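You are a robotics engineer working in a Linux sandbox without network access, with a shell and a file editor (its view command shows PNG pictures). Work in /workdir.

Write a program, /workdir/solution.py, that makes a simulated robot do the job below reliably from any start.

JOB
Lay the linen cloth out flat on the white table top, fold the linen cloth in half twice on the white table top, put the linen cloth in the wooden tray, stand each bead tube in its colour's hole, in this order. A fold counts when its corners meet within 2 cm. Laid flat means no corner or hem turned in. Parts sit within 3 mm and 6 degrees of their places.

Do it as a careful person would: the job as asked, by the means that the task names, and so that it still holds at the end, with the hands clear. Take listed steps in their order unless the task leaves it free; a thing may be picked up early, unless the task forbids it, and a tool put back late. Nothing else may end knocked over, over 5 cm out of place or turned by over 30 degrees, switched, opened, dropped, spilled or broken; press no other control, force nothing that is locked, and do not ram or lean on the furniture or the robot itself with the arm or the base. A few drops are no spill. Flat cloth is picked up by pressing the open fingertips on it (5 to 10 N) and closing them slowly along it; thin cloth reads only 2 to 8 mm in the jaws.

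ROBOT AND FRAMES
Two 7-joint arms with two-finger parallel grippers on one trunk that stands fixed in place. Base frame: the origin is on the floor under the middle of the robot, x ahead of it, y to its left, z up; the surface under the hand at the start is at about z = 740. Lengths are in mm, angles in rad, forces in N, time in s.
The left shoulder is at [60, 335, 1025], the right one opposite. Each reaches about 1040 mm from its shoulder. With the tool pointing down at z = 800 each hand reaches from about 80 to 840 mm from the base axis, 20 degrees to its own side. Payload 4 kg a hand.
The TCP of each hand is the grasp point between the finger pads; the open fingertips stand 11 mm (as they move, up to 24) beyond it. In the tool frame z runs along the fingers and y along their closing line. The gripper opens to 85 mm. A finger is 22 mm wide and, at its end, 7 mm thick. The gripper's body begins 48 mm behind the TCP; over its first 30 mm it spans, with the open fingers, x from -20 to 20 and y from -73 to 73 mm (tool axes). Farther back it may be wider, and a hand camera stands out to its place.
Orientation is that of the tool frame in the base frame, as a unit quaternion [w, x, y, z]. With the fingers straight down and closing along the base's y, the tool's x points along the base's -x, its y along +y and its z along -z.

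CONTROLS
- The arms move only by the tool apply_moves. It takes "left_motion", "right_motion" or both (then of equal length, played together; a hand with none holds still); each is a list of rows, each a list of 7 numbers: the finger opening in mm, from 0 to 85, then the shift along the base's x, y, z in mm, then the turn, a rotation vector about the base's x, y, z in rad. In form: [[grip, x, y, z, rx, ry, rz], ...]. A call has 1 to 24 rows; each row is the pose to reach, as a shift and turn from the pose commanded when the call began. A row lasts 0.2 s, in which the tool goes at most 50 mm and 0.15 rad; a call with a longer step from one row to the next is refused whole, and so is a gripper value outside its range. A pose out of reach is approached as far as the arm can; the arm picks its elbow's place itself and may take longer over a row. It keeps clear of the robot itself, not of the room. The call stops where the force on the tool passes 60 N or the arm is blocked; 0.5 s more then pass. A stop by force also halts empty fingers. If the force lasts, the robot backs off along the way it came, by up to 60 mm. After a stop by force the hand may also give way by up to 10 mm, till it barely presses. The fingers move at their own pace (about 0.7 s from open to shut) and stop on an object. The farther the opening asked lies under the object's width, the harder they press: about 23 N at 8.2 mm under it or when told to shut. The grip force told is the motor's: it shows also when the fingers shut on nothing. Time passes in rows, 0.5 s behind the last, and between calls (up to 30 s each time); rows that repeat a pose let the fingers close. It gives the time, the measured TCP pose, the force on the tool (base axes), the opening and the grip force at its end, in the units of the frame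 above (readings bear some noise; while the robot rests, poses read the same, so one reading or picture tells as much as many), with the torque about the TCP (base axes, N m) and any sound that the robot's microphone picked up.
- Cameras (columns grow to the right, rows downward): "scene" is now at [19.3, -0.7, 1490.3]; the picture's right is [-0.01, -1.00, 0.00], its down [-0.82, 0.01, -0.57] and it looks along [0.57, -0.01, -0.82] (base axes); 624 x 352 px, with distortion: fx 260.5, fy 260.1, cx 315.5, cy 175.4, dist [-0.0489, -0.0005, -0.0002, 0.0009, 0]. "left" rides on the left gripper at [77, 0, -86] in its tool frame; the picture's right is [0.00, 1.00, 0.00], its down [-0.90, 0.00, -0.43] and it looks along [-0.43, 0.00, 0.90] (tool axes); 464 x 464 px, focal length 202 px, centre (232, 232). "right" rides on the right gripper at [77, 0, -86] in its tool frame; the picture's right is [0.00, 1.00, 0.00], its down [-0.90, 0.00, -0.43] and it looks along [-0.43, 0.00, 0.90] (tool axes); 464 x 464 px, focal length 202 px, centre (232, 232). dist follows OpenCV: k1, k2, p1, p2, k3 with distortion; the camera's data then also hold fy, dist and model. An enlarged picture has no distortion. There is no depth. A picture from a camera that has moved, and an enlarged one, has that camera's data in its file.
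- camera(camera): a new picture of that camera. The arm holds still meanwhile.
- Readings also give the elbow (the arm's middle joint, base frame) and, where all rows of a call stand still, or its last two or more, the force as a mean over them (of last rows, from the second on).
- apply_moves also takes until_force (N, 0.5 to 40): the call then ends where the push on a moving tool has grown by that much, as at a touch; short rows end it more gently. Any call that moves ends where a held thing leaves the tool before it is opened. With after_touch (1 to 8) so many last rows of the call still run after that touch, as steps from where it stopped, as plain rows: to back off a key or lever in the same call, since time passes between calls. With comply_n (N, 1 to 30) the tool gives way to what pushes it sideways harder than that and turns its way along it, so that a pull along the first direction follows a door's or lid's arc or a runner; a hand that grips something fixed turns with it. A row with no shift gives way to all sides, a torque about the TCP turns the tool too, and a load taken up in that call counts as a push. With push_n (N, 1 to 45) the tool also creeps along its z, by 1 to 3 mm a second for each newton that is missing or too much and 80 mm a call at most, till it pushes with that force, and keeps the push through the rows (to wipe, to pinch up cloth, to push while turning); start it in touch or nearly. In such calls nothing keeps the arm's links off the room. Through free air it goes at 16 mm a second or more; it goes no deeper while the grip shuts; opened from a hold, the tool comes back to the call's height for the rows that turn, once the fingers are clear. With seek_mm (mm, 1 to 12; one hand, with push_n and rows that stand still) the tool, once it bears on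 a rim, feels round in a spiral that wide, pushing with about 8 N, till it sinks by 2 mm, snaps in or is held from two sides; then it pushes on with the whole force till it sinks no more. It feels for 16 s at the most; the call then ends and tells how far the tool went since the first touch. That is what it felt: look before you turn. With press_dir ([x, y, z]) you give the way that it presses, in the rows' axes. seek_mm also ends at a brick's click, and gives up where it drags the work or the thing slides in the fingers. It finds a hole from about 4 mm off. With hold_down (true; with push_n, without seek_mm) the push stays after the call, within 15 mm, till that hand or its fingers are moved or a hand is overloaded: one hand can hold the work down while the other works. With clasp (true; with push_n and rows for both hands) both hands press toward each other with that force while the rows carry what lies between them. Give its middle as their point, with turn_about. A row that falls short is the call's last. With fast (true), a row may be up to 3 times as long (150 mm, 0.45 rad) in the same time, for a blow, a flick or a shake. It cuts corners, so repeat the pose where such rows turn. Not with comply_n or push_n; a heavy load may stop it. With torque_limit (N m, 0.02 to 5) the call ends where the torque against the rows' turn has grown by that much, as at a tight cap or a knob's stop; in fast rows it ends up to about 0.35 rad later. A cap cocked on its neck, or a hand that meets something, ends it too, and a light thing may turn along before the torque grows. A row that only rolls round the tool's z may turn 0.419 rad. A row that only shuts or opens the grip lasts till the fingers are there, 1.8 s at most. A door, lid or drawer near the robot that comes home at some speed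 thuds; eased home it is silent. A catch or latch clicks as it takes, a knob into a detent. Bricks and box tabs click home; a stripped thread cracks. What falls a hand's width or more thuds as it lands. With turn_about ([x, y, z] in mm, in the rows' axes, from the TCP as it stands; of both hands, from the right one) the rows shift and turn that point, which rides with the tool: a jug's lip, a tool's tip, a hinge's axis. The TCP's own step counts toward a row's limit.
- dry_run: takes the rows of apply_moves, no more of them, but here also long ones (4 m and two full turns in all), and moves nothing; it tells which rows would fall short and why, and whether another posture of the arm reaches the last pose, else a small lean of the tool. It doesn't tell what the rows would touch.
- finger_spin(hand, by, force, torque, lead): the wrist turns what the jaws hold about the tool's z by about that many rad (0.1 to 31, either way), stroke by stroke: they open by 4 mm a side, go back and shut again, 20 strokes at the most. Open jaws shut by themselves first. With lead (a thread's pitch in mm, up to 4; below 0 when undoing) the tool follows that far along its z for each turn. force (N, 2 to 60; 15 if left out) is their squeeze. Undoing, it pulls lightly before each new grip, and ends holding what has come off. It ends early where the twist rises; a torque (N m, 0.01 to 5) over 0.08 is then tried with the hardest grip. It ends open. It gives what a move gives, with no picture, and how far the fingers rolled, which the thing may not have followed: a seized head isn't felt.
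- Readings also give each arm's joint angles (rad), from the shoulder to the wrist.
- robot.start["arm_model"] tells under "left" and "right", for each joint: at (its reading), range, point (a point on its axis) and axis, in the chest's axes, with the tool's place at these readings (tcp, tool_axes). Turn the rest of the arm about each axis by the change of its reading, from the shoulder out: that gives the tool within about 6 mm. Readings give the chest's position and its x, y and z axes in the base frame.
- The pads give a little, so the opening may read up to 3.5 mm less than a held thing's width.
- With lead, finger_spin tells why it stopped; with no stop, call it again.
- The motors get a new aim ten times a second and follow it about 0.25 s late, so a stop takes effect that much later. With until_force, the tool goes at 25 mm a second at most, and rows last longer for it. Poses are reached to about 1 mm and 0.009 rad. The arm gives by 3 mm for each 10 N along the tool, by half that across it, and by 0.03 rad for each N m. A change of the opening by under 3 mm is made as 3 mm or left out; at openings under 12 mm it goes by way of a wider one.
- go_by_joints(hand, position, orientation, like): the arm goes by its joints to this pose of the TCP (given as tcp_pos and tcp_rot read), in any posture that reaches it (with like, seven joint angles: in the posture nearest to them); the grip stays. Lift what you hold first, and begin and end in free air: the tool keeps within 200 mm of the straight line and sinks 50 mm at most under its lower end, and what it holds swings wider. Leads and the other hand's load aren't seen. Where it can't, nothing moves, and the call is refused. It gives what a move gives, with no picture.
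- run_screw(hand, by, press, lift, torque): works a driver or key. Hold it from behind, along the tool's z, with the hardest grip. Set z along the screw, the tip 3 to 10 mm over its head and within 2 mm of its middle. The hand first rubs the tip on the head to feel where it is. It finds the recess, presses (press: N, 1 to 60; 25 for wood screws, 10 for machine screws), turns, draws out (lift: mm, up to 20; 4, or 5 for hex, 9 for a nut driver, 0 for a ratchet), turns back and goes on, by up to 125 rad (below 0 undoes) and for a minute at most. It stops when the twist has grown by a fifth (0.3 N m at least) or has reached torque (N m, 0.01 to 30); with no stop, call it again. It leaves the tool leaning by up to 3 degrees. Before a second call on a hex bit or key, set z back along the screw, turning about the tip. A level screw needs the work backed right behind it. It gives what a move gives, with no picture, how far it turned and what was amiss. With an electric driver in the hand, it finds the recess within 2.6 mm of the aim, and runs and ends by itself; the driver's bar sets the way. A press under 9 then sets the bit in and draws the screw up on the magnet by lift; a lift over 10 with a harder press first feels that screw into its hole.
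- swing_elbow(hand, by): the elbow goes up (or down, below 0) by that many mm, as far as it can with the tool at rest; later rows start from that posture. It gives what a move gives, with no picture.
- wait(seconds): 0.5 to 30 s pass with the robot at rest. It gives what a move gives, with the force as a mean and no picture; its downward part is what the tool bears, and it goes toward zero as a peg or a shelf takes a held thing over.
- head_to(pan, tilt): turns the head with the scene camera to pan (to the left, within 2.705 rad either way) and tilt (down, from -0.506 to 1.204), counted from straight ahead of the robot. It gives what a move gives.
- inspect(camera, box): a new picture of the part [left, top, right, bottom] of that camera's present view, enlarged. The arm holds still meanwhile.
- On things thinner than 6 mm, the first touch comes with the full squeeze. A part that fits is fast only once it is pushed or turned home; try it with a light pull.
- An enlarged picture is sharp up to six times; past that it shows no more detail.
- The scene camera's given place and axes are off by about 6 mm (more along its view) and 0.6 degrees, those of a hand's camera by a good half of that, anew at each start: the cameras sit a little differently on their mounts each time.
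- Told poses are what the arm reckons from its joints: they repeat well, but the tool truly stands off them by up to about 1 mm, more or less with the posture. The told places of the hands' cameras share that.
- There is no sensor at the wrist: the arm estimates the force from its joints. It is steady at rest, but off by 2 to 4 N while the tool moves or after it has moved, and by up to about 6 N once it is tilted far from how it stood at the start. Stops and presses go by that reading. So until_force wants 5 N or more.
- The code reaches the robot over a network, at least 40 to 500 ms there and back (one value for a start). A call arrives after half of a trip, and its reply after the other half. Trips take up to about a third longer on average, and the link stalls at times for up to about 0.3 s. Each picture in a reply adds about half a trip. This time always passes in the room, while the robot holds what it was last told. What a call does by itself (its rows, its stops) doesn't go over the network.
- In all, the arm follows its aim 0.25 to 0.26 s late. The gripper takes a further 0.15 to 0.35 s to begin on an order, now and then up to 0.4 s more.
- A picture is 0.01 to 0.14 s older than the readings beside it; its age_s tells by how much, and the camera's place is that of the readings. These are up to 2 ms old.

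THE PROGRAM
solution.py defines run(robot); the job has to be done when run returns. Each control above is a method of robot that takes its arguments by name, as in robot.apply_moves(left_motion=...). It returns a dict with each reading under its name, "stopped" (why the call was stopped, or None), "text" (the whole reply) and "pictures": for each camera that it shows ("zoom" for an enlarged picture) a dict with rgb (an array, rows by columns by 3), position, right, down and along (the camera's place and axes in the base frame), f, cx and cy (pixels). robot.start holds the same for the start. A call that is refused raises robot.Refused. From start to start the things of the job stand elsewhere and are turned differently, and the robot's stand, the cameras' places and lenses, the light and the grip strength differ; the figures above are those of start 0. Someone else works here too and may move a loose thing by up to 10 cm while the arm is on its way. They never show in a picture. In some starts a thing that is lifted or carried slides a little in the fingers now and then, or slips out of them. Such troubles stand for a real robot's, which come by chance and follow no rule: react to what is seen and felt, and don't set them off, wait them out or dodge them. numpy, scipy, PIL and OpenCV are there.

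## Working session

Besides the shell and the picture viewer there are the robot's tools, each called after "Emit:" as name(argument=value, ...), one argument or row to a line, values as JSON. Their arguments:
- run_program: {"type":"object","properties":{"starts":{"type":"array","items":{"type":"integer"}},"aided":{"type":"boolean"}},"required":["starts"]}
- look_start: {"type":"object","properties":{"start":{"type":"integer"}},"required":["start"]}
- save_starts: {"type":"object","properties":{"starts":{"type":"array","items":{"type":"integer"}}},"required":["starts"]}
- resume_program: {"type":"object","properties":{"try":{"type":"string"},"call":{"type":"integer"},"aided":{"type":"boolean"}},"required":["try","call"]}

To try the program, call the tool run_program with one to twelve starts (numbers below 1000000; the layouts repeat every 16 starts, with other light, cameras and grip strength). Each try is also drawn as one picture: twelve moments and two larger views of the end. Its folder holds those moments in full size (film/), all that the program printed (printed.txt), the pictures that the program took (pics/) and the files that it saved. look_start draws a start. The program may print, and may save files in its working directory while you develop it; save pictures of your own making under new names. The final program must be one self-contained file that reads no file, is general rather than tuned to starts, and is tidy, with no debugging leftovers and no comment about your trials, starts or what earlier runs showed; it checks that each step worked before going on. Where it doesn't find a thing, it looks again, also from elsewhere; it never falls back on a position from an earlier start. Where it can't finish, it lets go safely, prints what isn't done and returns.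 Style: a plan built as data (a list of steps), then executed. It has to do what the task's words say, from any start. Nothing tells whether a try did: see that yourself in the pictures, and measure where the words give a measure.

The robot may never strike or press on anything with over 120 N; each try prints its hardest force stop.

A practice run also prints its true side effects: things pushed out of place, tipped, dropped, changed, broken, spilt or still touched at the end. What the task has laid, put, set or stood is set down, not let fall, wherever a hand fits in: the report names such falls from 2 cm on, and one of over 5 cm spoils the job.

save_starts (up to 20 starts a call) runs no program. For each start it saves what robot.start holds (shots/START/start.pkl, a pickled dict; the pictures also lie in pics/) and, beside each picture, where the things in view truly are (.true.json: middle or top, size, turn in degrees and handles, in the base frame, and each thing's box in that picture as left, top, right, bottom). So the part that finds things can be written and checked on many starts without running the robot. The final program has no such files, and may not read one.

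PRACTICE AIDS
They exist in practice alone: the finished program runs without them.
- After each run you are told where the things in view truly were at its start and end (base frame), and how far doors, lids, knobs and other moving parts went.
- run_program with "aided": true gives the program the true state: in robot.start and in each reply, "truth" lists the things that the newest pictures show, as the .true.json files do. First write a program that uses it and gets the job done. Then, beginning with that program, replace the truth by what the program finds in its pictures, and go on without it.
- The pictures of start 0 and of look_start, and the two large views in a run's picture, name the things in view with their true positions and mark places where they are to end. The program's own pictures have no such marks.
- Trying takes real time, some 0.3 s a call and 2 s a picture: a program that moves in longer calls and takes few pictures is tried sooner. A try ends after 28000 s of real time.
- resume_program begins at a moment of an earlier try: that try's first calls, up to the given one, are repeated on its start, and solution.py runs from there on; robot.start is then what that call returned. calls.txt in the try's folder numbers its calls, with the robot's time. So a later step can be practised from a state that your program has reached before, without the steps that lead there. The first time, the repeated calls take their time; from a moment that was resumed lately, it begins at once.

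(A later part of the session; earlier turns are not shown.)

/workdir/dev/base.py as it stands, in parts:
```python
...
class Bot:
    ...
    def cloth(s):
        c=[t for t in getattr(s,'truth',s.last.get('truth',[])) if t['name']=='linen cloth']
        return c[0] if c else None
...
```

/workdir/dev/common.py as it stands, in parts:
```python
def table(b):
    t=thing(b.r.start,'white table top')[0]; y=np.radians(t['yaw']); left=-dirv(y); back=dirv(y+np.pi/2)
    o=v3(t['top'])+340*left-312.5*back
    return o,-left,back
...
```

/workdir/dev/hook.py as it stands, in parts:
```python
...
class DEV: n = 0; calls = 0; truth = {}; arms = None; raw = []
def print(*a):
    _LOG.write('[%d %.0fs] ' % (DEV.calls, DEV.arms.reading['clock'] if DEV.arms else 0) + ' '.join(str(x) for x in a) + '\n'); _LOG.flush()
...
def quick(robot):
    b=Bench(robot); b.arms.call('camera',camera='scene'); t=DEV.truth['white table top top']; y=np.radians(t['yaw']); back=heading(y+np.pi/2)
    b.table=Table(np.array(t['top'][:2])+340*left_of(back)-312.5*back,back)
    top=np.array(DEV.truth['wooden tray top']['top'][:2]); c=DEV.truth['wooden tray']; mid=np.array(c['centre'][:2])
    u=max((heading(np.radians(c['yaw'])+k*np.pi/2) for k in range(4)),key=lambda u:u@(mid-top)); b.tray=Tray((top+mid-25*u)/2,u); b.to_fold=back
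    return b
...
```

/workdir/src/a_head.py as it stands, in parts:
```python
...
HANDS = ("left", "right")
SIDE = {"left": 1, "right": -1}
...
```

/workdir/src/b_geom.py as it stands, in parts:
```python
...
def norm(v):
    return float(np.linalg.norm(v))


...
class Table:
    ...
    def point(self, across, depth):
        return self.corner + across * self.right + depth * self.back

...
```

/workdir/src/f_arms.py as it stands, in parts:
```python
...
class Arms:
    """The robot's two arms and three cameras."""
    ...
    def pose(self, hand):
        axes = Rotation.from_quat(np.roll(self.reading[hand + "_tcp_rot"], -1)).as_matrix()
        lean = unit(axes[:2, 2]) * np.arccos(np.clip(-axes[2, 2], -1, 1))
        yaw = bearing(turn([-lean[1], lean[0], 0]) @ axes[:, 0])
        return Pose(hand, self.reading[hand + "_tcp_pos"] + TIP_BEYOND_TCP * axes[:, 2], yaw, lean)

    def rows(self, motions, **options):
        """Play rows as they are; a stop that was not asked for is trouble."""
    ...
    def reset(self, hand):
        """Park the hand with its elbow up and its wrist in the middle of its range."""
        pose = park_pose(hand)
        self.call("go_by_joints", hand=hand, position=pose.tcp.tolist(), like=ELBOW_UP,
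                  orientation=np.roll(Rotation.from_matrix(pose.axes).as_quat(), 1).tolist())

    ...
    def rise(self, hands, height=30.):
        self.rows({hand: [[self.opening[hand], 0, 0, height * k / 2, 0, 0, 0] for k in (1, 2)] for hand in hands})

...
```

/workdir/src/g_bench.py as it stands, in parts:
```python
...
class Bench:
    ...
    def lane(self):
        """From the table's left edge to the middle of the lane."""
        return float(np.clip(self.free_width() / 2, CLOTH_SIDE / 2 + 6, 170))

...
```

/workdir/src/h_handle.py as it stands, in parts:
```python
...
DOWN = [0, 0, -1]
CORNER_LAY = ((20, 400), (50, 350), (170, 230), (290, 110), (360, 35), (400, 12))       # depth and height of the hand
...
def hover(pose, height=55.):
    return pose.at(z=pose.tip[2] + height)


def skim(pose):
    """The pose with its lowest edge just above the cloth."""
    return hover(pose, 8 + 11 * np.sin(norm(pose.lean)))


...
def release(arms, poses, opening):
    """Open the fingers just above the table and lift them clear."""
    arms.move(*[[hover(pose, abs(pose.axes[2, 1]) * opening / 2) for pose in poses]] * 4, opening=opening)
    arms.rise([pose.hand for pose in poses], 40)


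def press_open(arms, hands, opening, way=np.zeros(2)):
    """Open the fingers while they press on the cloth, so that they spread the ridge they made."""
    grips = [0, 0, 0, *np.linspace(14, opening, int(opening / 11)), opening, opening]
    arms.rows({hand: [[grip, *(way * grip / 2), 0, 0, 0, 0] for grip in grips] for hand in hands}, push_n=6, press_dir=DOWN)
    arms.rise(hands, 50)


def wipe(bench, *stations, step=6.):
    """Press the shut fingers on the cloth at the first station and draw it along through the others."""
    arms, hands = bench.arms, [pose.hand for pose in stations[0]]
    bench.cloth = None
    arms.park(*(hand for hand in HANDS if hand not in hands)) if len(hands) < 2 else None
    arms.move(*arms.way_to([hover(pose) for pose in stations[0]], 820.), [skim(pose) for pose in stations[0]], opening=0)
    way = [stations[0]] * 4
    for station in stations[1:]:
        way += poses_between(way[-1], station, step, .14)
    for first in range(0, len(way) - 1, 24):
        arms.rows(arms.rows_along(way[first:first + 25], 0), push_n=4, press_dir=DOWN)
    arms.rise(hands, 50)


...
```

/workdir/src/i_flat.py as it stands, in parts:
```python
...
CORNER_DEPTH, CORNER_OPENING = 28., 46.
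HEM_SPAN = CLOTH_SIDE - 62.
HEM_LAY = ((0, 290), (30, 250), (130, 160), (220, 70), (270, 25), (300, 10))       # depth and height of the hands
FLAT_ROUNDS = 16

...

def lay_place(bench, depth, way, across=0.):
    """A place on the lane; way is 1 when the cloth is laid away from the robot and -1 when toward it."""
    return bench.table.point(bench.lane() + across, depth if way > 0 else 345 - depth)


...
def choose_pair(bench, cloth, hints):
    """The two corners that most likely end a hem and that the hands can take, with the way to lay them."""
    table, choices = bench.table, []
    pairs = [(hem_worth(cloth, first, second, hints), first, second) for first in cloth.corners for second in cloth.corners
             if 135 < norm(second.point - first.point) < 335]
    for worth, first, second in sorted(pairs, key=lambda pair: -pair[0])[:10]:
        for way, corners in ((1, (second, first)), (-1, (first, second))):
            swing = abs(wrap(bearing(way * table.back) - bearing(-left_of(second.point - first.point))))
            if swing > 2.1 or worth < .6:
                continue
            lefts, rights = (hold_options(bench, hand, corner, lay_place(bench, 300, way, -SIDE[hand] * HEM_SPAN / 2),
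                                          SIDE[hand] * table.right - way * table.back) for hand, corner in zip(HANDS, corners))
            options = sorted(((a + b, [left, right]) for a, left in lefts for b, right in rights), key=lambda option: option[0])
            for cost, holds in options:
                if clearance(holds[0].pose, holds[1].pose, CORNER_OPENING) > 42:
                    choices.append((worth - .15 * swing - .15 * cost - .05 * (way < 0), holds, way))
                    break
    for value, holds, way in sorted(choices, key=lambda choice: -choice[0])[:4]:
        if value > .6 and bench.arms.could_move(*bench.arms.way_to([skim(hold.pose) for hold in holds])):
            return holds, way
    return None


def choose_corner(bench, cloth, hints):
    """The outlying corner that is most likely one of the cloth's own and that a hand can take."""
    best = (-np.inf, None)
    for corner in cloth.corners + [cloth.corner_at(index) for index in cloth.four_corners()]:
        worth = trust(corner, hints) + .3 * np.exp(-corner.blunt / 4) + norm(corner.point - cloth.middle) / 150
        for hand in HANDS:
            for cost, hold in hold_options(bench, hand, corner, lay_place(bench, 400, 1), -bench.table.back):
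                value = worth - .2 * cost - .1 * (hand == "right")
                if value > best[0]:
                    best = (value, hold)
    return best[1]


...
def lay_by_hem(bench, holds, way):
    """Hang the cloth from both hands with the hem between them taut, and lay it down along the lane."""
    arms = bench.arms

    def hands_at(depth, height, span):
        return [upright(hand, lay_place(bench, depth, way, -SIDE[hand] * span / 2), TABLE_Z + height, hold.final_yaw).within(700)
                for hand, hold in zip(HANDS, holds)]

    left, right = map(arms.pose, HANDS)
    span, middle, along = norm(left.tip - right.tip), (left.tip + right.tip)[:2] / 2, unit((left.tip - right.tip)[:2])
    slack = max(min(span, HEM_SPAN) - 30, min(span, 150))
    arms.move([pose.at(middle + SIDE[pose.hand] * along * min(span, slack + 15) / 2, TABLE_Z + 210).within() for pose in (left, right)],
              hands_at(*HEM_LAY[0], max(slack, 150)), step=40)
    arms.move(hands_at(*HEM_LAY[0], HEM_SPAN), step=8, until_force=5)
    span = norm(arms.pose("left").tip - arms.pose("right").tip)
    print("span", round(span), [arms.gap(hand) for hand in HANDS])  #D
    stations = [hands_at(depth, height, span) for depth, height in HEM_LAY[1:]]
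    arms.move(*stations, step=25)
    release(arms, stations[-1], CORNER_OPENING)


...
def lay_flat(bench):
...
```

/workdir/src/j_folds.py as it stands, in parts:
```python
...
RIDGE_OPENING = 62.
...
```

```bash
cd /workdir; cat src/j_folds.py src/l_plan.py
```

```text
# ---------------------------------------------------------------- folding the cloth
# Each fold: both hands pinch up a ridge along the fold's line, check that the cloth lies out equally far on
# either side of it, hang it in front of the table, and draw it onto the top over the edge.

RIDGE_OPENING = 62.
RIDGE_HEIGHT = 52.
HANG = (CLOTH_SIDE - RIDGE_OPENING) / 2
EDGE_LAY = ((-50, HANG - 45), (10, 55), (80, 35), (150, 16))       # depth and height of the hands
HALF_SIDE = CLOTH_SIDE / 2


def facing(corners):
    """The way from the near side of a frame into it."""
    return left_of(unit(corners[1] - corners[0]))


def folded_frame(bench, width):
    """The frame of the folded cloth, if it is this wide, half its side deep, and trim."""
    cloth = bench.cloth or look_at_cloth(bench)
    corners = cloth.frame(bench.to_fold)
    sides = np.linalg.norm(np.roll(corners, -1, 0) - corners, axis=1)
    over = sides - (width, HALF_SIDE) * 2
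    print("  frame", sides, "fill %.2f" % (cloth.area / polygon_area(corners)), "skew %.1f" % ((corners[2] + corners[3] - corners[0] - corners[1]) / 2 @ left_of(facing(corners))), dists())  #D
    if over.max() > 20 or over.min() < -.1 * width - 8 or abs(cloth.area / polygon_area(corners) - 1) > .07:
        raise Spoiled("the fold is not trim")
    bench.to_fold = facing(corners)
    return corners


def skirts(bench, pose, inward):
    """How far the cloth lies out to the left and to the right of the ridge, beside the hand that holds it up."""
    ticks, rows = np.arange(40., 150.), np.arange(6., 34., 3.)
    places = pose.tip[:2] + rows[:, None, None] * inward + np.array([1, -1])[:, None, None, None] * ticks[:, None] * left_of(inward)
    view = bench.arms.close_view(pose.hand, at_height(places.reshape(-1, 2), TABLE_Z))
    masks = [cloth_mask(view.sample(at_height(side, TABLE_Z + 2))) for side in places]
    return np.array([np.median((mask * ticks).max(1)) for mask in masks])


def raise_ridge(bench, poses, force, checkers):
    """Pinch up the ridge and hold it taut; gives the poses, and how unevenly the cloth lies out from it."""
    arms = bench.arms
    across = unit((poses[1].tip - poses[0].tip)[:2])
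    arms.travel(*map(hover, poses), opening=RIDGE_OPENING)
    if not pinch(bench, poses, RIDGE_OPENING, force):
        return poses, np.inf
    poses = [pose.shifted(-2 * SIDE[pose.hand] * across, TABLE_Z + RIDGE_HEIGHT) for pose in poses]
    arms.move(poses, step=15)
    seen = np.array([skirts(bench, pose, SIDE[pose.hand] * across) for pose in poses if pose.hand in checkers])
    tent(bench, poses, seen)  #D
    thick = max(map(arms.gap, HANDS)) - 5.5
    return poses, max(np.abs(seen[:, 0] - seen[:, 1]).max(), 1.3 * (seen.max() - 92), 8 + 5 * thick if thick > 0 else 0)


def lay_over_edge(bench, hands_at, middle, swing, across):
    """Lay the ridge's cloth down doubled; hands_at gives the poses for a place, a height and a swing."""
    arms, table = bench.arms, bench.table
    front = table.point(across, EDGE_LAY[0][0])
    aloft = [hands_at(middle + share * (front - middle), HANG + 25, share * swing) for share in np.linspace(0, 1, 7)]
    arms.move(*aloft, aloft[-1], aloft[-1], step=35)
    low = [hands_at(table.point(across, depth), height, swing) for depth, height in EDGE_LAY]
    arms.move(*low, step=22)
    arms.move(*[low[-1]] * 3, opening=30)
    beyond = EDGE_LAY[-1][0] + RIDGE_OPENING / 2
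    arms.move(hands_at(table.point(across, beyond + 10), 12, swing), hands_at(table.point(across, beyond + 20), 72, swing), step=15)
    bench.to_fold = table.back


def tolerance(bench, name):
    """How unevenly a ridge may lie: little at first, more after each one that had to be let go."""
    return min(7 + 2 * bench.setbacks[name], 15)


def first_ridge(bench, cloth):
    """The poses that pinch the flat cloth's middle line at its left and right sides, or None."""
    corners = cloth.frame(bench.table.back)
    ends = (corners[0] + corners[3]) / 2, (corners[1] + corners[2]) / 2
    poses = []
    for hand, end, other in zip(HANDS, ends, ends[::-1]):
        inward = unit(other - end)
        options = pinch_options(bench, hand, end + 18 * inward, bearing(inward), RIDGE_OPENING, 0.)
        if not options:
            return None
        pose = options[0][1]
        poses.append(pose.shifted(np.clip(50 * pose.lean @ inward, -4, 6) * inward))
    return poses if clearance(*poses, RIDGE_OPENING) > 28 else None


def fold_in_half(bench):
    arms, table = bench.arms, bench.table
    poses = bench.cloth and first_ridge(bench, bench.cloth)
    if not poses:
        raise Spoiled("the cloth has to be laid flat again")
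    poses, uneven = raise_ridge(bench, poses, 12, HANDS)
    if uneven > tolerance(bench, "first ridge"):
        bench.setbacks["first ridge"] += 1
        arms.move([pose.at(z=TABLE_Z + 14) for pose in poses], step=12)
        press_open(arms, HANDS, RIDGE_OPENING + 10)
        raise Spoiled("the ridge did not run along the cloth's middle")
    middle = (poses[0].tip + poses[1].tip)[:2] / 2

    def hands_at(place, height, swing):
        return [pose.swung(swing).at(place + turned(pose.tip[:2] - middle, swing), TABLE_Z + height).within() for pose in poses]

    lay_over_edge(bench, hands_at, middle, wrap(bearing(table.right) - bearing(poses[1].tip - poses[0].tip)), bench.lane())
    folded_frame(bench, CLOTH_SIDE)


def close_pair(middle, way, z, span):
    """Both hands close together on a ridge along this way, the left ahead, leaning apart and as the arms' reach asks."""
    def pair(extra):
        return [Pose(hand, at_height(middle + SIDE[hand] * way * span / 2, z), bearing(way), (lean + extra) * way)
                for hand, lean in zip(HANDS, (-.2, .5))]
    return min(map(pair, np.arange(0, .36, .05)), key=lambda poses: max(FULL_REACH - 10, *(pose.reach for pose in poses)))


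def second_ridge(bench, corners, reach=FULL_REACH):
    """The poses that pinch the doubled cloth across its middle, at its hems and at its fold, or None."""
    way, hem = facing(corners), (corners[0] + corners[1]) / 2
    first, last = 23., np.clip(((corners[2] + corners[3]) / 2 - hem) @ way - 19, 118, 125)
    poses = close_pair(hem + way * (first + last) / 2, way, TABLE_Z, last - first)
    return poses if all(pose.reach < reach and bench.has_room(pose, RIDGE_OPENING) for pose in poses) else None


def turn_doubled(bench, corners):
    """Turn and shift the doubled cloth on the table, by its two ends, till both hands can get at its middle."""
    table, middle, moves = bench.table, corners.mean(0), []
    for angle in np.arange(0, 1.6, .13):
        for place in (table.point(across, depth) for across in range(130, 250, 10) for depth in range(110, 190, 10)):
            moved = place + turned(corners - middle, angle)
            if np.all(table.holds(moved, 4)) and bench.tray.distance((moved + np.roll(moved, 1, 0) * [[[0]], [[1]]]) / [[[1]], [[2]]]).min() > 10:
                moves.append((angle + norm(place - middle) / 150, angle, place, moved))
    angle, place = next(((angle, place) for _, angle, place, moved in sorted(moves, key=lambda move: move[0])
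                         if second_ridge(bench, moved, FULL_REACH - 12)), (None, None))
    if angle is None:
        raise Spoiled("there is no place where both hands get at the doubled cloth")
    print("  turn %.2f" % angle, table.place(middle), table.place(place))  #D
    shares, paths = np.linspace(0, 1, 7), []
    for hand, end in zip(HANDS, ((corners[0] + corners[3]) / 2, (corners[1] + corners[2]) / 2)):
        spoke = end - middle - 24 * unit(end - middle)
        places = [middle + share * (place - middle) + turned(spoke * (1 + .03 * share), share * angle) for share in shares]
        options = ([upright(hand, p, TABLE_Z, outward(hand, end) + twist + share * angle).within(700) for p, share in zip(places, shares)]
                   for twist in sorted(np.arange(-2.2, 1.3, .2), key=lambda twist: abs(twist + angle / 2)))
        paths.append(next((path for path in options if all(bench.has_room(pose, 0) for pose in path)), None))
    if None in paths:
        raise Spoiled("there is no room to turn the doubled cloth")
    wipe(bench, *map(list, zip(*paths)), step=10.)
    bench.to_fold = turned(bench.to_fold, angle)


def draw_out_ends(bench, corners):
    """Stroke both ends of the doubled cloth outward, so that it lies at its full length."""
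    along = unit(corners[1] - corners[0])
    slack = CLOTH_SIDE - norm(corners[1] + corners[2] - corners[0] - corners[3]) / 2
    for way, hem, fold in ((-along, corners[0], corners[3]), (along, corners[1], corners[2])):
        stroke(bench, .6 * hem + .4 * fold - 30 * way, (slack / 2 + 8) * way)


def fold_in_half_again(bench):
    arms, table = bench.arms, bench.table
    for _ in range(4):
        corners = folded_frame(bench, CLOTH_SIDE)
        poses = second_ridge(bench, corners)
        if poses is None:
            turn_doubled(bench, corners)
        elif norm(corners[1] + corners[2] - corners[0] - corners[3]) / 2 < CLOTH_SIDE - 8:
            draw_out_ends(bench, corners)
        else:
            break
    else:
        raise Spoiled("the doubled cloth does not lie ready")
    poses, uneven = raise_ridge(bench, poses, 14, ["right"])
    if uneven > tolerance(bench, "second ridge"):
        bench.setbacks["second ridge"] += 1
        low = [pose.at(z=TABLE_Z + 16) for pose in poses]
        arms.move(low, step=12)
        release(arms, low, 50)
        along = unit(corners[1] - corners[0])
        draw_out_ends(bench, corners + 22 * np.array([1, -1, -1, 1])[:, None] * along)
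        raise Trouble("the ridge did not run across the cloth's middle")
    way, span = facing(corners), norm(poses[0].tip - poses[1].tip)
    swing = wrap(bearing(-table.right) - bearing(way))

    def hands_at(place, height, swing):
        return [pose.within() for pose in close_pair(place, turned(way, swing), TABLE_Z + height, span)]

    def strain(across):
        poses = [pose for depth in (0, 70, 130, 190) for pose in hands_at(table.point(across, depth), 12, swing)]
        return sum(norm(pose.lean) + 5 * (not bench.has_room(pose, 30)) for pose in poses) + abs(across - 175) / 500

    across = min(np.arange(100, bench.free_width(230) - 85, 5), key=strain, default=100)
    lay_over_edge(bench, hands_at, (poses[0].tip + poses[1].tip)[:2] / 2, swing, across)
    folded_frame(bench, HALF_SIDE)


# ---------------------------------------------------------------- putting the cloth in the tray

CARRY_OPENING, CARRY_INSET = 58., 22.
CARRY_HEIGHT = TABLE_Z + 168
TRAY_LAY = ((-135, CARRY_HEIGHT), (-135, 841), (-70, 820), (-20, 795), (32, 775), (32, 759))       # along the well, and z


def tray_stations(tray, pose, forward, way):
    """The hand's way into the well, the cloth trailing over the rim."""
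    swung = pose.swung(wrap(bearing(way) - bearing(forward)))
    return [swung.at(tray.middle + along * way, z) for along, z in TRAY_LAY]


def choose_carry(bench, corners):
    """The pose that pinches the folded cloth at its last fold, and the way along which it is drawn into the well."""
    tray, forward = bench.tray, left_of(unit(corners[2] - corners[3]))
    p, options = (corners[2] + corners[3]) / 2 - CARRY_INSET * forward, []
    for way in heading(bearing(tray.to_rack) + np.arange(4) * np.pi / 2).T:
        crowd = sum(np.all(np.abs(turned(tube - tray.middle, -bearing(way)) + (125, 0)) < (70, 105)) for tube in bench.tubes.values())
        for hand in HANDS:
            for yaw in bearing(forward) + np.array([-1, 1]) * np.pi / 2:
                for lean in np.arange(-.6, .61, .05):
                    pose = Pose(hand, at_height(p - np.clip(50 * lean, -8, 8) * -heading(yaw), TABLE_Z), yaw, lean * heading(yaw))
                    stations = tray_stations(tray, pose, forward, way)
                    beyond = max(station.reach for station in stations) - FULL_REACH
                    twists = np.array([pose.twist, stations[0].twist, stations[-1].twist])
                    if pose.reach < FULL_REACH and beyond < 90 and np.abs(twists).max() < 2.25:
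                        cost = abs(lean) + max(beyond, 0) / 80 + .15 * np.ptp(twists) + 2 * crowd + .25 * (way @ tray.to_rack < -.5)
                        options.append((cost, pose, way))
    for _, pose, way in sorted(options, key=lambda option: option[0]):
        if bench.has_room(pose, CARRY_OPENING) and bench.has_room(tray_stations(tray, pose, forward, way)[-1].within(), 10):
            return pose, forward, way
    raise Trouble("no hand gets from the cloth to the tray")


def put_in_tray(bench):
    arms = bench.arms
    pose, forward, way = choose_carry(bench, folded_frame(bench, HALF_SIDE))
    hand = pose.hand
    print("  carry", hand, pose.lean, "twist %.1f" % pose.twist, bench.tray.to_rack @ way)  #D
    arms.park(*(other for other in HANDS if other != hand))
    arms.travel(hover(pose), opening=CARRY_OPENING)
    if not pinch(bench, [pose], CARRY_OPENING, 12):
        raise Trouble("the pinch came up empty")
    arms.move(pose.at(z=CARRY_HEIGHT).within(), step=25)
    for _ in range(3):
        stations = [station.within() for station in tray_stations(bench.tray, pose, forward, way)]
        arms.move(stations[0], step=30)
        print("  aloft", dists())  #D
        tray = bench.tray_in(arms.view(hand)) or bench.tray_in(arms.close_view("scene", around(bench.tray.rack, RACK_Z, 230)))
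        moved = tray and max(norm(tray.middle - bench.tray.middle), norm(tray.rack - bench.tray.rack))
        print("  tray moved", moved)  #D
        if not moved or moved < 8:
            break
        way, bench.tray = turned(way, bearing(tray.to_rack) - bearing(bench.tray.to_rack)), tray
    arms.move(*stations, step=18)
    press_open(arms, [hand], 40, way)
    cloth = look_at_cloth(bench)
    print("  in tray", bench.tray.inside(cloth.outline).min(), cloth.area / HALF_SIDE ** 2, bench.tray.place(cloth.middle), dists(), DEV.truth['linen cloth']['top_z'])  #D
    if bench.tray.inside(cloth.outline).min() < -25:
        raise Spoiled("the cloth does not lie in the tray")


# ---------------------------------------------------------------- the plan

def take_hands_clear(bench):
    for hand in sorted(HANDS, key=lambda hand: -bench.arms.pose(hand).tip[2]):
        try:
            bench.arms.park(hand)
        except Trouble:
            bench.arms.reset(hand)


def recover(bench):
    """Set down what the hands hold and take them clear of the work."""
    arms = bench.arms
    bench.cloth = None
    holds_tube = arms.opening[TUBE_HAND] == TUBE_GRIP and arms.gap(TUBE_HAND) > 16
    for action in (set_tube_down if holds_tube else set_cloth_down, take_hands_clear):
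        for _ in range(2):
            try:
                action(bench)
                break
            except Trouble as trouble:
                print(f"While letting go: {trouble}.")


@dataclass
class Step:
    name: str
    action: Callable
    tries: int = 4


LAY_FLAT = Step("lay the cloth flat", lay_flat, 2)
PLAN = [
    Step("find the white table top", find_the_table, 2),
    Step("calibrate the right hand's camera", partial(calibrate_hand_camera, hand="right")),
    Step("calibrate the head's camera", calibrate_head_camera),
    Step("calibrate the left hand's camera", partial(calibrate_hand_camera, hand="left")),
    Step("measure the table", measure_table),
    LAY_FLAT,
    Step("fold the cloth in half", fold_in_half, 8),
    Step("fold the cloth in half again", fold_in_half_again, 8),
    Step("put the cloth in the tray", put_in_tray),
    *(Step(f"stand the {colour} tube in its hole", partial(stand_tube, colour=colour), 5) for colour in HUES),
    Step("take the hands clear", take_hands_clear),
]


def run(robot):
    bench, index = Bench(robot), 0
    while index < len(PLAN):
        step = PLAN[index]
        try:
            print("STEP", step.name)  #D
            step.action(bench)
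            index += 1
        except Trouble as trouble:
            print(f"Could not {step.name}: {trouble}.")
            recover(bench)
            bench.setbacks[step.name] += 1
            if bench.setbacks[step.name] >= step.tries:
                print("Not done: " + "; ".join(later.name for later in PLAN[index:-1]) + ".")
                return
            if isinstance(trouble, Spoiled):
                index = PLAN.index(LAY_FLAT)
    print("All steps are done.")
```

```bash
cd /workdir; cat src/g_bench.py dev/hook.py dev/mk.sh dev/view.py dev/last.sh dev/brief.sh dev/states.py; cat /tmp/exp.py
```

```text
# ---------------------------------------------------------------- keeping track of the bench

class Bench:
    """The arms, and where the things were last seen."""

    def __init__(self, robot):
        self.arms = Arms(robot)
        self.table = None
        self.tray = None
        self.tubes = {}
        self.placed = set()
        self.cloth = None           # as last seen, if nothing has touched it since
        self.to_fold = None         # the way from the cloth's open side to its last fold
        self.setbacks = Counter()

    def top_at(self, points, margin):
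        """The height of what stands at or near these points, the cloth aside."""
        top = np.where(self.table.place(points)[..., 0] < margin - NEIGHBOUR_GAP, NEIGHBOUR_TOP, 0.)
        top = np.maximum(top, RACK_Z * (self.tray.distance(points) < margin) * (self.tray.inside(points) < margin))
        for tube in self.tubes.values():
            height = CAP_Z + (HOLE_FLOOR_Z - TABLE_Z) * (self.tray.distance(tube) < 0)
            top = np.maximum(top, height * (np.linalg.norm(points[..., :2] - tube, axis=-1) < CAP_RADIUS + margin))
        return top

    def has_room(self, pose, opening, margin=6.):
        hull = pose.hull(opening)
        return bool(np.all(hull[:, 2] > self.top_at(hull, margin) + 4))

    def free_width(self, depth=400.):
        """How wide the lane is: the strip along the table's left edge that the tray leaves free, to this depth."""
        across = np.arange(0., 360., 2.)
        taken = self.tray.distance(self.table.point(across[:, None, None], np.arange(0., depth, 4.)[:, None])) < 0
        return across[taken.any(1)].min(initial=360.)

    def lane(self):
        """From the table's left edge to the middle of the lane."""
        return float(np.clip(self.free_width() / 2, CLOTH_SIDE / 2 + 6, 170))

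    def search(self, find):
        """Apply find to the head's view of the table and, till it finds something, to views from the hands."""
        self.arms.park()
        found = find(self.arms.close_view("scene", np.vstack([at_height(self.table.outline(), z) for z in (700, 830)])))
        for hand, across, depth in (("right", 480, 160), ("right", 480, 420), ("left", 180, 160), ("left", 180, 420)):
            if found is not None:
                break
            self.arms.travel(viewpoint(hand, at_height(self.table.point(across, depth), TABLE_Z), 280), opening=85)
            found = find(self.arms.view(hand))
            self.arms.park(hand)
        return found

    def tray_in(self, view):
        return find_tray(view, self.table.middle, 440)

    def tube_in(self, view, colour):
        """Roughly where the tube of this colour stands on the table, its ring on the rack aside."""
        ring = view.relevel(self.tray.hole(colour), RACK_Z, CAP_Z)

        def allowed(places):
            return self.table.holds(places, -10) & (np.linalg.norm(places - ring, axis=-1) > 30) \
                & (self.tray.distance(places) > -15)
        return spot_cap(view, colour, self.table.middle, 440, allowed)

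    def look_over(self):
        """Find the tray again, and such tubes as show; gives the view."""
        def find(view):
            tray = self.tray_in(view)
            if tray is None and (wood := find_wood(view, self.table)) is not None:
                tray = find_tray(self.arms.close_view(view.camera, around(wood, RACK_Z, 170)), wood, 170)
            if tray is None:
                return None
            self.tray = tray
            seen = {colour: tray.hole(colour) if colour in self.placed else self.tube_in(view, colour) for colour in HUES}
            self.tubes = {colour: tube for colour, tube in seen.items() if tube is not None}
            return view
        view = self.search(find)
        if view is None:
            raise Trouble("the tray was not found")
        return view


def find_the_table(bench):
    arms = bench.arms
    for hand in HANDS:
        arms.reset(hand)
    for head in (None, (0., .85), (.35, .95), (-.35, .95)):
        if head:
            arms.call("head_to", pan=head[0], tilt=head[1])
        bench.table = find_table(arms.view("scene"))
        if bench.table:
            return
    raise Trouble("the white table top was not found")


def sight_rings(bench, camera):
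    """The rays to the rings of the rack, in the camera's own axes, each with its view and its ring's rank."""
    view = bench.arms.close_view(camera, around(bench.tray.rack, RACK_Z, 125))
    rings = find_rings(view, bench.tray.rack, 135)
    if len(rings) < 2:
        raise Trouble("the rings did not show")
    return [(view, rank_of(colour), (at_height(p, RACK_Z) - view.position) @ view.axes) for colour, p in rings.items()]


def ring_misses(sightings, mount, rack, row):
    """By how much the rays miss their rings, if the camera sits like this on its mount and the rack lies like this."""
    misses = []
    for view, rank, ray in sightings:
        eye, way = view.position + view.axes @ mount[:3], view.axes @ turn(mount[3:]) @ ray
        misses += list(eye[:2] + way[:2] * (RACK_Z - eye[2]) / way[2] - rack - rank * HOLE_PITCH * heading(row))
    return np.array(misses)


def calibrate_hand_camera(bench, hand):
    """Find how the hand's camera truly sits on its mount, from three views of the rack's rings."""
    arms, sightings = bench.arms, []
    arms.mounts[hand] = np.zeros(6)
    bench.look_over()
    for twist, distance in ((-1.3, 130), (0., 270), (1.3, 130)):
        arms.travel(viewpoint(hand, at_height(bench.tray.rack, RACK_Z), distance, twist), opening=85, height=0.)
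        sightings += sight_rings(bench, hand)
    fit = least_squares(lambda x: np.append(ring_misses(sightings, x[:6], x[6:8], x[8]) / .3, x[:6] / HAND_MOUNT_DOUBT),
                        [0, 0, 0, 0, 0, 0, *bench.tray.rack, bearing(-left_of(bench.tray.to_rack))], loss="soft_l1")
    if np.percentile(np.abs(fit.fun[:-6]), 75) > 3:
        raise Trouble("the views of the rings do not agree")
    arms.mounts[hand] = fit.x[:6]


def calibrate_head_camera(bench):
    """Find how the head's camera truly sits, from the rings as it and the right hand's camera see them."""
    arms = bench.arms
    arms.mounts["scene"] = np.zeros(6)
    arms.travel(viewpoint("right", at_height(bench.tray.rack, RACK_Z), 150), opening=85, height=0.)
    tray = bench.tray_in(arms.close_view("right", around(bench.tray.rack, RACK_Z, 125)))
    bench.look_over()
    if tray is None or norm(tray.rack - bench.tray.rack) > 45:
        raise Trouble("the cameras do not agree about the tray")
    sightings, row = sight_rings(bench, "scene"), bearing(-left_of(tray.to_rack))
    arms.mounts["scene"] = least_squares(lambda x: np.append(ring_misses(sightings, x, tray.rack, row), x / HEAD_MOUNT_DOUBT),
                                         np.zeros(6)).x
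    bench.tray = tray


def measure_table(bench):
    """Find the table's near left corner more exactly, with the left hand's camera."""
    arms, table = bench.arms, bench.table
    arms.park("right")
    arms.travel(viewpoint("left", at_height(table.point(130, 130), TABLE_Z), 280), opening=85)
    bench.table = refine_table(arms.view("left"), table)



# ======== development hooks
import pickle, sys, traceback
np.set_printoptions(precision=1, suppress=True, linewidth=200, legacy='1.25')
_LOG = open('log.txt', 'w'); _say = print
class DEV: n = 0; calls = 0; truth = {}; arms = None; raw = []
def print(*a):
    _LOG.write('[%d %.0fs] ' % (DEV.calls, DEV.arms.reading['clock'] if DEV.arms else 0) + ' '.join(str(x) for x in a) + '\n'); _LOG.flush()
def _note(o):
    if 'truth' in o:
        DEV.raw = o['truth']
        for t in o['truth']: DEV.truth[t['name'] + ('' if 'centre' in t else ' top')] = t
_call = Arms.call
def _dev_call(self, control, **kw):
    if DEV.arms is None: _note(self.robot.start)
    DEV.arms = self; DEV.calls += 1
    o = _call(self, control, **kw); _note(o)
    if o.get('stopped') and 'until_force' not in kw: print('STOPPED', o['stopped'])
    if control == 'apply_moves' and 'short' in o['text']: print('SHORT', [l for l in o['text'].split('\n') if 'short' in l])
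    if control in ('camera', 'inspect'):
        p = o['pictures']['zoom' if control == 'inspect' else kw['camera']]; q = dict(p); DEV.n += 1
        q['rgb'] = cv2.imencode('.png', p['rgb'][..., ::-1])[1]; q['truth'] = DEV.raw; q['camera'] = kw['camera']; q['mount'] = self.mounts[kw['camera']]
        q['read'] = {k: v for k, v in self.reading.items() if k not in ('pictures', 'truth', 'text', 'arm_model')}
        f = sys._getframe(1)
        while f.f_code.co_name in ('view', 'close_view', 'search', '<lambda>', 'find', '<listcomp>'): f = f.f_back
        pickle.dump(q, open('d%03d_%s.pkl' % (DEV.calls, f.f_code.co_name), 'wb'))
    return o
Arms.call = _dev_call
def true_corners(): return np.array(DEV.truth['linen cloth']['own_corners'])
def attempt(f, *a):
    try: return f(*a)
    except Trouble as e: print('TROUBLE', f.__name__, a[1:], e)
    except Exception: print(traceback.format_exc())
def report(bench, cloth, holds=None, what=None):
    C = true_corners(); T = bench.table
    if not holds:
        print('STATE', 'area', round(cloth.area / CLOTH_SIDE ** 2, 2), 'open', DEV.truth['linen cloth']['lies_open'], (cloth.flaw() or 'FLAT') if cloth.area > .8 * CLOTH_SIDE ** 2 else '', np.round(np.c_[T.place(C), C[:, 2] - 740]).astype(int).tolist())
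    else:
        print('  ACT', {None: 'kite', 1: 'away', -1: 'toward'}[what], *['%s c%d@%d a%d l%.2f lean%.1f' % (h.pose.hand[0], np.linalg.norm(C[:, :2] - h.corner.point, axis=1).argmin(), np.linalg.norm(C[:, :2] - h.corner.point, axis=1).min(), h.corner.angle, h.corner.likeness, norm(h.pose.lean)) for h in holds], 'L%d' % norm(holds[0].corner.point - holds[-1].corner.point))
def look_away(b): b.arms.robot.head_to(pan=-2.6, tilt=-.4)
def variant():
    k=int(open('/tmp/count').read()); open('/tmp/count','w').write(str(k+1)); return k
def rel(b):
    C=true_corners(); return np.round(np.c_[b.table.place(C),C[:,2]-740]).astype(int).tolist()
def dists():
    C=true_corners(); return {'%d%d'%(i,j):int(round(norm(C[i]-C[j]))) for i in range(4) for j in range(i) if norm(C[i]-C[j])<90}
def tent(b,poses,seen):
    m=(poses[0].tip+poses[1].tip)[:2]/2; a=unit(poses[1].tip-poses[0].tip)[:2]; C=true_corners()[:,:2]-m
    print('  tent',[b.arms.gap(h) for h in HANDS],'seen',seen.tolist(),'true',C@left_of(a),C@a)
def quick(robot):
    b=Bench(robot); b.arms.call('camera',camera='scene'); t=DEV.truth['white table top top']; y=np.radians(t['yaw']); back=heading(y+np.pi/2)
    b.table=Table(np.array(t['top'][:2])+340*left_of(back)-312.5*back,back)
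    top=np.array(DEV.truth['wooden tray top']['top'][:2]); c=DEV.truth['wooden tray']; mid=np.array(c['centre'][:2])
    u=max((heading(np.radians(c['yaw'])+k*np.pi/2) for k in range(4)),key=lambda u:u@(mid-top)); b.tray=Tray((top+mid-25*u)/2,u); b.to_fold=back
    return b
def peek(b,p,hand='left',yaw=None,lean=.9,r=45):
    yaw=outward(hand,p) if yaw is None else yaw
    pose=Pose(hand,at_height(p,750),yaw,lean*heading(yaw)); pose=replace(pose,tip=pose.tip-pose.axes@[40,0,110])
    b.arms.travel(pose,opening=85,height=820); b.arms.close_view(hand,around(p,750,r))
def snap(b,p=None,r=190):
    b.arms.head=b.arms.head or b.arms.robot.camera(camera='scene')['pictures']['scene']
    b.arms.close_view('scene',around(b.table.point(145,130) if p is None else p,780,r))
    if max(abs(true_corners()[:,2]-740))<500: print('  ',[b.arms.gap(h) for h in HANDS],rel(b))
def verdict(b,tag):
    c=look_at_cloth(b,true_corners()[:,:2].mean(0)*.5+.5*np.array(DEV.truth['linen cloth']['centre'][:2]),150); C=true_corners()
    print('RESULT',tag,'MAX',round(max(norm(x-y) for x in C for y in C)),rel(b),'top',DEV.truth['linen cloth']['top_z']-740,'open',DEV.truth['linen cloth']['lies_open']); return c
cd /workdir; cat src/[a-z]_*.py dev/hook.py /tmp/exp.py > solution.py && python3 -m py_compile solution.py
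import pickle,glob,cv2,numpy as np,sys,os
sys.path.insert(0,'/workdir/dev')
from base import project
from mont import mont
def load(f):
    p=pickle.load(open(f,'rb')); p['bgr']=cv2.imdecode(p['rgb'],1); p['rgb']=p['bgr'][...,::-1].copy(); return p
def corners(p):
    c=[t for t in (p.get('truth') or []) if t['name']=='linen cloth']
    return np.array(c[0]['own_corners']) if c else None
def marked(f,lab=None):
    p=load(f); im=p['bgr'].copy(); C=corners(p)
    if C is not None:
        for i,u in enumerate(project(p,C)):
            if np.abs(u).max()<5000:
                cv2.circle(im,(int(u[0]),int(u[1])),7,(0,255,0),1); cv2.putText(im,str(i),(int(u[0])+7,int(u[1])),0,.5,(0,200,0),1)
    cv2.putText(im,lab or (f.split('/')[-2][-7:]+' '+os.path.basename(f)[1:-4]),(3,16),0,.6,(255,80,0),2)
    return im
if __name__=='__main__':
    a=sys.argv[1:]; W,H=map(int,a[1].split('x'))
    mont([marked(f) for f in a[2:]],int(a[0]),os.environ.get('O','/tmp/a.png'),W,H)
# last.sh N cols WxH pattern : logs and pictures of the last N runs
cd /workdir; R=$(ls -d runs/* | tail -$1); for r in $R; do echo "== $r"; grep -E "${5:-.}" $r/log.txt | cut -c1-200; done
python3 dev/view.py $2 $3 $(for r in $R; do ls $r/d*.pkl | grep -E "$4"; done)
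# brief.sh RUN [pattern]
for d in $(ls -d /workdir/runs/$1_start* | sort -t t -k3 -n); do echo "== ${d##*start}: $(grep -E "${2:-.}" $d/log.txt | sed -E 's/^\[([0-9]+) [0-9]+s\] +//; s/\[\[.*//; s/it is not spread out//; s/STATE +area [0-9.]+ open/->/; s/ACT //; s/ lean0.0//g' | cut -c1-${3:-110} | tr '\n' '|')"; done
# states.py RUN start...  -> montage of look_at_cloth pictures, one row per start
import sys,glob
sys.path.insert(0,'/workdir/dev')
from view import marked
from mont import mont
import numpy as np
run=sys.argv[1]; pat=sys.argv[2]; cols=int(sys.argv[3]); sz=int(sys.argv[4]); ims=[]
for s in sys.argv[5:]:
    fs=sorted(glob.glob(f'/workdir/runs/{run}_start{s}/d*_{pat}.pkl'))[-cols:]
    row=[marked(f,f's{s} '+f.split('/')[-1][1:4]) for f in fs]
    ims+=row+[np.zeros((10,10,3),np.uint8)]*(cols-len(row))
mont(ims,cols,'/tmp/a.png',sz,sz)
V=[(28,46,0,'press'),(20,30,0,'press'),(20,30,0,'plain'),(25,36,1,'press')]
def run(robot):
    global release, CORNER_DEPTH, CORNER_OPENING
    b=quick(robot); arms=b.arms; T=b.table; CORNER_DEPTH,CORNER_OPENING,par,how=V[variant()]; print(CORNER_DEPTH,CORNER_OPENING,par,how)
    if how=='press':
        def release(arms,poses,g):
            arms.move([p.at(z=TABLE_Z+4+11*np.sin(norm(p.lean))) for p in poses]); press_open(arms,HANDS,g+8)
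    for n in range(2):
        C=true_corners()[:,:2]; P=T.place(C); far=np.argsort(-P[:,1])[:2]; far=far[np.argsort(P[far,0])]; m=C.mean(0); holds=[]; u=unit(C[far[1]]-C[far[0]])
        for h,k in zip(HANDS,far):
            inn=unit(m-C[k]); ridge=SIDE[h]*u if par else inn
            pose=pinch_options(b,h,C[k]+CORNER_DEPTH*inn,bearing(ridge),CORNER_OPENING,0. if par else .3)[0][1]
            holds.append(Hold(None,pose,pose.yaw+bearing(T.right)-bearing(u)))
        arms.travel(*[hover(h.pose) for h in holds],opening=CORNER_OPENING)
        pinch(b,[h.pose for h in holds],CORNER_OPENING,9)
        global HEM_SPAN; HEM_SPAN=276-CORNER_DEPTH*1.41-(4 if par else CORNER_OPENING*.48)
        lay_by_hem(b,holds,1); look_at_cloth(b)
```

```bash
cd /workdir; cp -r src /tmp/src_v2
python3 - <<'E'
import re
p='src/i_flat.py'; s=open(p).read()
s=s.replace("""HEM_LAY = ((0, 290), (30, 250), (130, 160), (220, 70), (270, 25), (300, 10))       # depth and height of the hands
""","""AWAY, TOWARD = 1, -1
HEM_LAY = {AWAY: ((-45, 290), (-45, 140), (25, 85), (130, 45), (240, 22), (285, 8)),       # depth and height of the hands
           TOWARD: ((385, 285), (315, 245), (190, 135), (90, 45), (45, 8))}
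""")
s=s.replace('''def lay_place(bench, depth, way, across=0.):
    """A place on the lane; way is 1 when the cloth is laid away from the robot and -1 when toward it."""
    return bench.table.point(bench.lane() + across, depth if way > 0 else 345 - depth)
''','''def lay_place(bench, depth, across=0.):
    return bench.table.point(bench.lane() + across, depth)
''')
s=s.replace("for way, corners in ((1, (second, first)), (-1, (first, second))):","for way, corners in ((AWAY, (second, first)), (TOWARD, (first, second))):")
s=s.replace("lay_place(bench, 300, way, -SIDE[hand] * HEM_SPAN / 2)","lay_place(bench, HEM_LAY[way][-1][0], -SIDE[hand] * HEM_SPAN / 2)")
s=s.replace("lay_place(bench, 400, 1)","lay_place(bench, CORNER_LAY[-1][0])")
s=s.replace("lay_place(bench, depth, way, -SIDE[hand] * span / 2)","lay_place(bench, depth, -SIDE[hand] * span / 2)")
s=s.replace("*HEM_LAY[0]","*HEM_LAY[way][0]").replace("in HEM_LAY[1:]]","in HEM_LAY[way][1:]]")
s=s.replace("""    release(arms, stations[-1], CORNER_OPENING)
""","""    press_open(arms, {hand: .4 * (way * bench.table.back - SIDE[hand] * bench.table.right) for hand in HANDS}, CORNER_OPENING + 8)
""")
open(p,'w').write(s)
p='src/h_handle.py'; s=open(p).read()
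s=s.replace('''def press_open(arms, hands, opening, way=np.zeros(2)):
    """Open the fingers while they press on the cloth, so that they spread the ridge they made."""
    grips = [0, 0, 0, *np.linspace(14, opening, int(opening / 11)), opening, opening]
    arms.rows({hand: [[grip, *(way * grip / 2), 0, 0, 0, 0] for grip in grips] for hand in hands}, push_n=6, press_dir=DOWN)
    arms.rise(hands, 50)
''','''def press_open(arms, ways, opening):
    """Open the fingers while they press on the cloth, so that they spread their ridge; each hand may slide a way meanwhile."""
    grips = [0, 0, 0, 0, *np.linspace(14, opening, int(opening / 11)), opening, opening]
    arms.rows({hand: [[grip, *(way * grip / 2), 0, 0, 0, 0] for grip in grips] for hand, way in ways.items()}, push_n=6, press_dir=DOWN)
    arms.rise(ways, 50)
''')
s=s.replace('''def skim(pose):
    """The pose with its lowest edge just above the cloth."""
    return hover(pose, 8 + 11 * np.sin(norm(pose.lean)))''','''def skim(pose, height=8.):
    """The pose with its lowest edge just above the cloth."""
    return hover(pose, height + 11 * np.sin(norm(pose.lean)))''')
s=s.replace("[skim(pose) for pose in stations[0]], opening=0)","[skim(pose, 3.) for pose in stations[0]], opening=0)")
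open(p,'w').write(s)
p='src/j_folds.py'; s=open(p).read()
s=s.replace("press_open(arms, HANDS, RIDGE_OPENING + 10)","press_open(arms, dict.fromkeys(HANDS, np.zeros(2)), RIDGE_OPENING + 10)")
s=s.replace("press_open(arms, [hand], 40, way)","press_open(arms, {hand: way}, 40)")
open(p,'w').write(s)
E
cat dev/plan_test.py; cat dev/layouts.py; ls runs | tail -5; ls runs/030_start1 | head -30; grep -E "STATE|ACT|span|pinched|TROUBLE" runs/030_start1/log.txt | cut -c1-170 | head -40
```

```text
import sys; sys.path.insert(0,'/workdir/dev')
from load import *
import load as L, json
L.dists=lambda:''
class R:
    class Refused(Exception): pass
def bench_for(s):
    st=pickle.load(open(f'/workdir/shots/{s}/start.pkl','rb')); r=R(); r.start=st
    T=json.load(open(f'/workdir/shots/{s}/pics/000_scene.true.json')); p={'truth':T['things']}
    b=Bench(r); b.table=true_table(p); b.tray=true_tray(p)
    b.tubes={c:np.array(t['centre'][:2]) for c,t in zip(HUES,tru(p,'bead tube'))}
    return b
def rect(b,t,s,w,d,a=0):
    return np.array([b.table.point(t,s)+turned(i*w/2*b.table.right+j*d/2*b.table.back,a) for i,j in((-1,-1),(1,-1),(1,1),(-1,1))])
def cloth_of(C):
    pts=np.vstack([np.linspace(C[k],C[(k+1)%4],int(norm(C[k]-C[(k+1)%4])),endpoint=False) for k in range(4)]); return Cloth(pts)
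if __name__=='__main__':
  for s in range(16):
    b=bench_for(s); t0=time.time()
    for c,t in list(b.tubes.items()):
        if b.table.place(t)[0]<b.lane()+188: del b.tubes[c]; b.tubes[c]=free_spot(b,t); print(' moved',b.table.place(t),b.table.place(b.tubes[c]))
    c=cloth_of(rect(b,b.lane(),175,277,277)); P=first_ridge(b,c)
    out=[s,'free',b.free_width(),'lane',b.lane(),c.flaw(),c.is_open(),P and ['%.2f tw%.2f'%(norm(p.lean),p.twist) for p in P]]
    C=rect(b,b.lane(),130,277,138); P=second_ridge(b,C); b.to_fold=b.table.back
    if P is None:
        got=[]; L.wipe=lambda b,*st,**k: got.append(st)
        turn_doubled(b,C); out+=[[('%.2f'%norm(p.lean),'%.1f'%p.twist) for p in got[0][0]+got[0][-1]]]
    else: out+=[[round(norm(p.lean),2) for p in P]]
    pose,f,way=choose_carry(b,rect(b,180,130,138,138)); st=tray_stations(b.tray,pose,f,way)
    out+=['carry',pose.hand,'%.2f'%norm(pose.lean),'tw %.1f %.1f'%(pose.twist,st[-1].twist),'reach',round(max(x.reach for x in st)),round(way@b.tray.to_rack),'%.1fs'%(time.time()-t0)]
    print(*out)
  b=bench_for(4); C=rect(b,120,175,250,260,.2); print(b.table.place(C),b.table.place(square_for(b,C)))
import json,numpy as np,cv2,sys
sys.path.insert(0,'dev')
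from mont import mont
from base import dirv
ims=[]
for s in range(16):
    T=json.load(open(f'shots/{s}/pics/000_scene.true.json')); T=T if isinstance(T,list) else T['things']
    im=np.full((400,460,3),255,np.uint8); k=.3
    px=lambda p:(int(230-p[1]*k),int(385-p[0]*k))
    def rect(c,sz,yaw,col):
        a=dirv(np.radians(yaw))[:2];b=np.array([-a[1],a[0]]); P=[np.array(c[:2])+i*a*sz[0]/2+j*b*sz[1]/2 for i,j in((1,1),(1,-1),(-1,-1),(-1,1))]
        cv2.polylines(im,[np.array([px(p) for p in P])],True,col,1)
    for t in T:
        if t['name']=='white table top': rect(t['top'],t['size'],t['yaw'],(0,0,0))
        elif t['name']=='wooden tray': rect(t.get('top',t.get('centre')),t['size'],t['yaw'],(0,120,200))
        elif t['name']=='bead tube': cv2.circle(im,px(t['centre']),4,(200,0,0),-1)
        elif t['name']=='linen cloth':
            cv2.polylines(im,[np.array([px(p) for p in t['own_corners']])],True,(0,0,255),1)
        else: print(t['name'])
    for sg in(1,-1):
        cv2.circle(im,px([60,335*sg]),4,(0,150,0),-1); cv2.circle(im,px([60,335*sg]),int(700*k),(0,200,0),1);cv2.circle(im,px([60,335*sg]),int(900*k),(150,220,150),1)
    cv2.putText(im,str(s),(5,20),0,.7,(0,0,0),2); ims.append(im)
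mont(ims,4,'/tmp/a.png')
035_start4
036_start4
037_start4
038_start4
039_start4
calls.txt
d003_find_the_table.pkl
d004_look_over.pkl
d006_sight_rings.pkl
d008_sight_rings.pkl
d010_sight_rings.pkl
d012_calibrate_head_camera.pkl
d014_look_over.pkl
d015_sight_rings.pkl
d016_look_over.pkl
d018_sight_rings.pkl
d020_sight_rings.pkl
d022_sight_rings.pkl
d024_measure_table.pkl
d026_look_over.pkl
d028_look_at_cloth.pkl
d031_see_cap.pkl
d040_look_over.pkl
d042_look_at_cloth.pkl
d045_take_corners.pkl
d046_take_corners.pkl
d058_look_over.pkl
d060_look_at_cloth.pkl
d065_look_over.pkl
d067_look_at_cloth.pkl
d070_take_corners.pkl
d071_take_corners.pkl
d081_look_over.pkl
d083_look_at_cloth.pkl
d094_look_over.pkl
[28 62s] STATE area 0.3 open 0.31  [[82, 115, 36], [172, 166, 1], [223, 156, 1], [90, 277, 1]]
[42 91s] STATE area 0.3 open 0.31  [[82, 115, 36], [172, 166, 1], [223, 156, 1], [90, 277, 1]]
[43 91s]   ACT away l c3@1 a92 l0.92 lean0.0 r c2@1 a78 l0.49 lean0.0 L179
[49 105s] pinched [('left', 1.9), ('right', 1.9)]
[52 114s] span 197 [1.9, 1.9]
[60 133s] STATE area 0.55 open 0.57  [[77, 73, 1], [256, 208, 5], [281, 321, 1], [40, 337, 4]]
[61 133s]   ACT toward l c3@2 a71 l0.38 lean0.0 r c0@2 a90 l0.98 lean0.3 L264
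[62 142s] TROUBLE the right hand fell short of its aim
[67 156s] STATE area 0.55 open 0.57  [[77, 73, 1], [256, 208, 5], [281, 321, 1], [40, 337, 4]]
[68 156s]   ACT toward l c3@1 a71 l0.40 lean0.0 r c0@2 a90 l0.98 lean0.3 L264
[74 172s] pinched [('left', 8.4), ('right', 1.9)]
[76 178s] span 215 [2.3, 1.9]
[83 195s] STATE area 0.87 open 0.87 it is not spread out [[289, 23, 2], [261, 286, 5], [-9, 253, 3], [39, 11, 17]]
[96 230s] STATE area 0.94 open 0.95 FLAT [[329, 63, 1], [285, 329, 5], [18, 292, 1], [61, 34, 1]]
[100 248s] pinched [('left', 3.0), ('right', 2.3)]
[111 270s] STATE area 0.77 open 0.77  [[317, 68, 1], [272, 322, 5], [24, 253, 2], [51, 70, 1]]
[112 270s]   ACT away l c2@2 a90 l0.98 lean0.0 r c1@1 a89 l1.00 lean0.3 L257
[118 284s] pinched [('left', 1.9), ('right', 1.5)]
[120 289s] span 213 [1.9, 1.5]
[127 306s] STATE area 0.87 open 0.89 it is not spread out [[303, 62, 1], [290, 326, 3], [37, 324, 1], [31, 63, 1]]
[143 344s] STATE area 0.95 open 0.95 FLAT [[306, 61, 1], [300, 336, 4], [29, 331, 1], [30, 67, 1]]
[147 362s] pinched [('left', 2.3), ('right', 2.3)]
[158 385s] STATE area 0.45 open 0.46  [[297, 47, 1], [299, 54, 1], [23, 53, 5], [23, 53, 6]]
[162 403s] pinched [('left', 2.7), ('right', 4.2)]
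[172 428s] STATE area 0.24 open 0.24  [[251, 56, 5], [235, 49, 3], [231, 48, 7], [226, 49, 7]]
[177 449s] pinched [('right', 2.7)]
[187 474s] STATE area 0.25 open 0.25  [[526, 81, 11], [511, 79, 12], [508, 87, 14], [495, 83, 12]]
```

```bash
cd /workdir; python3 - <<'E'
p='dev/hook.py'; s=open(p).read()
s=s.replace("class DEV: n = 0;","class Cap(BaseException): pass\nclass DEV: cap = 1000; n = 0;")
s=s.replace("    DEV.arms = self; DEV.calls += 1\n","    DEV.arms = self; DEV.calls += 1\n    if self.reading['clock'] > DEV.cap: print('CAP'); raise Cap()\n")
s+='''_run=run
def run(robot):
    try: (globals().get('exp') or _run)(robot)
    except Cap: pass
    except Exception: print(traceback.format_exc())
'''
open(p,'w').write(s)
E
cat > /tmp/exp.py <<'E'
def exp(robot):
    DEV.cap=215
    a=Arms(robot)
    for h in HANDS: a.reset(h)
    b=quick(robot); b.arms.reading=a.reading
    lay_flat(b); print('DONE')
E
sh dev/mk.sh
```

```text
(no output)
```

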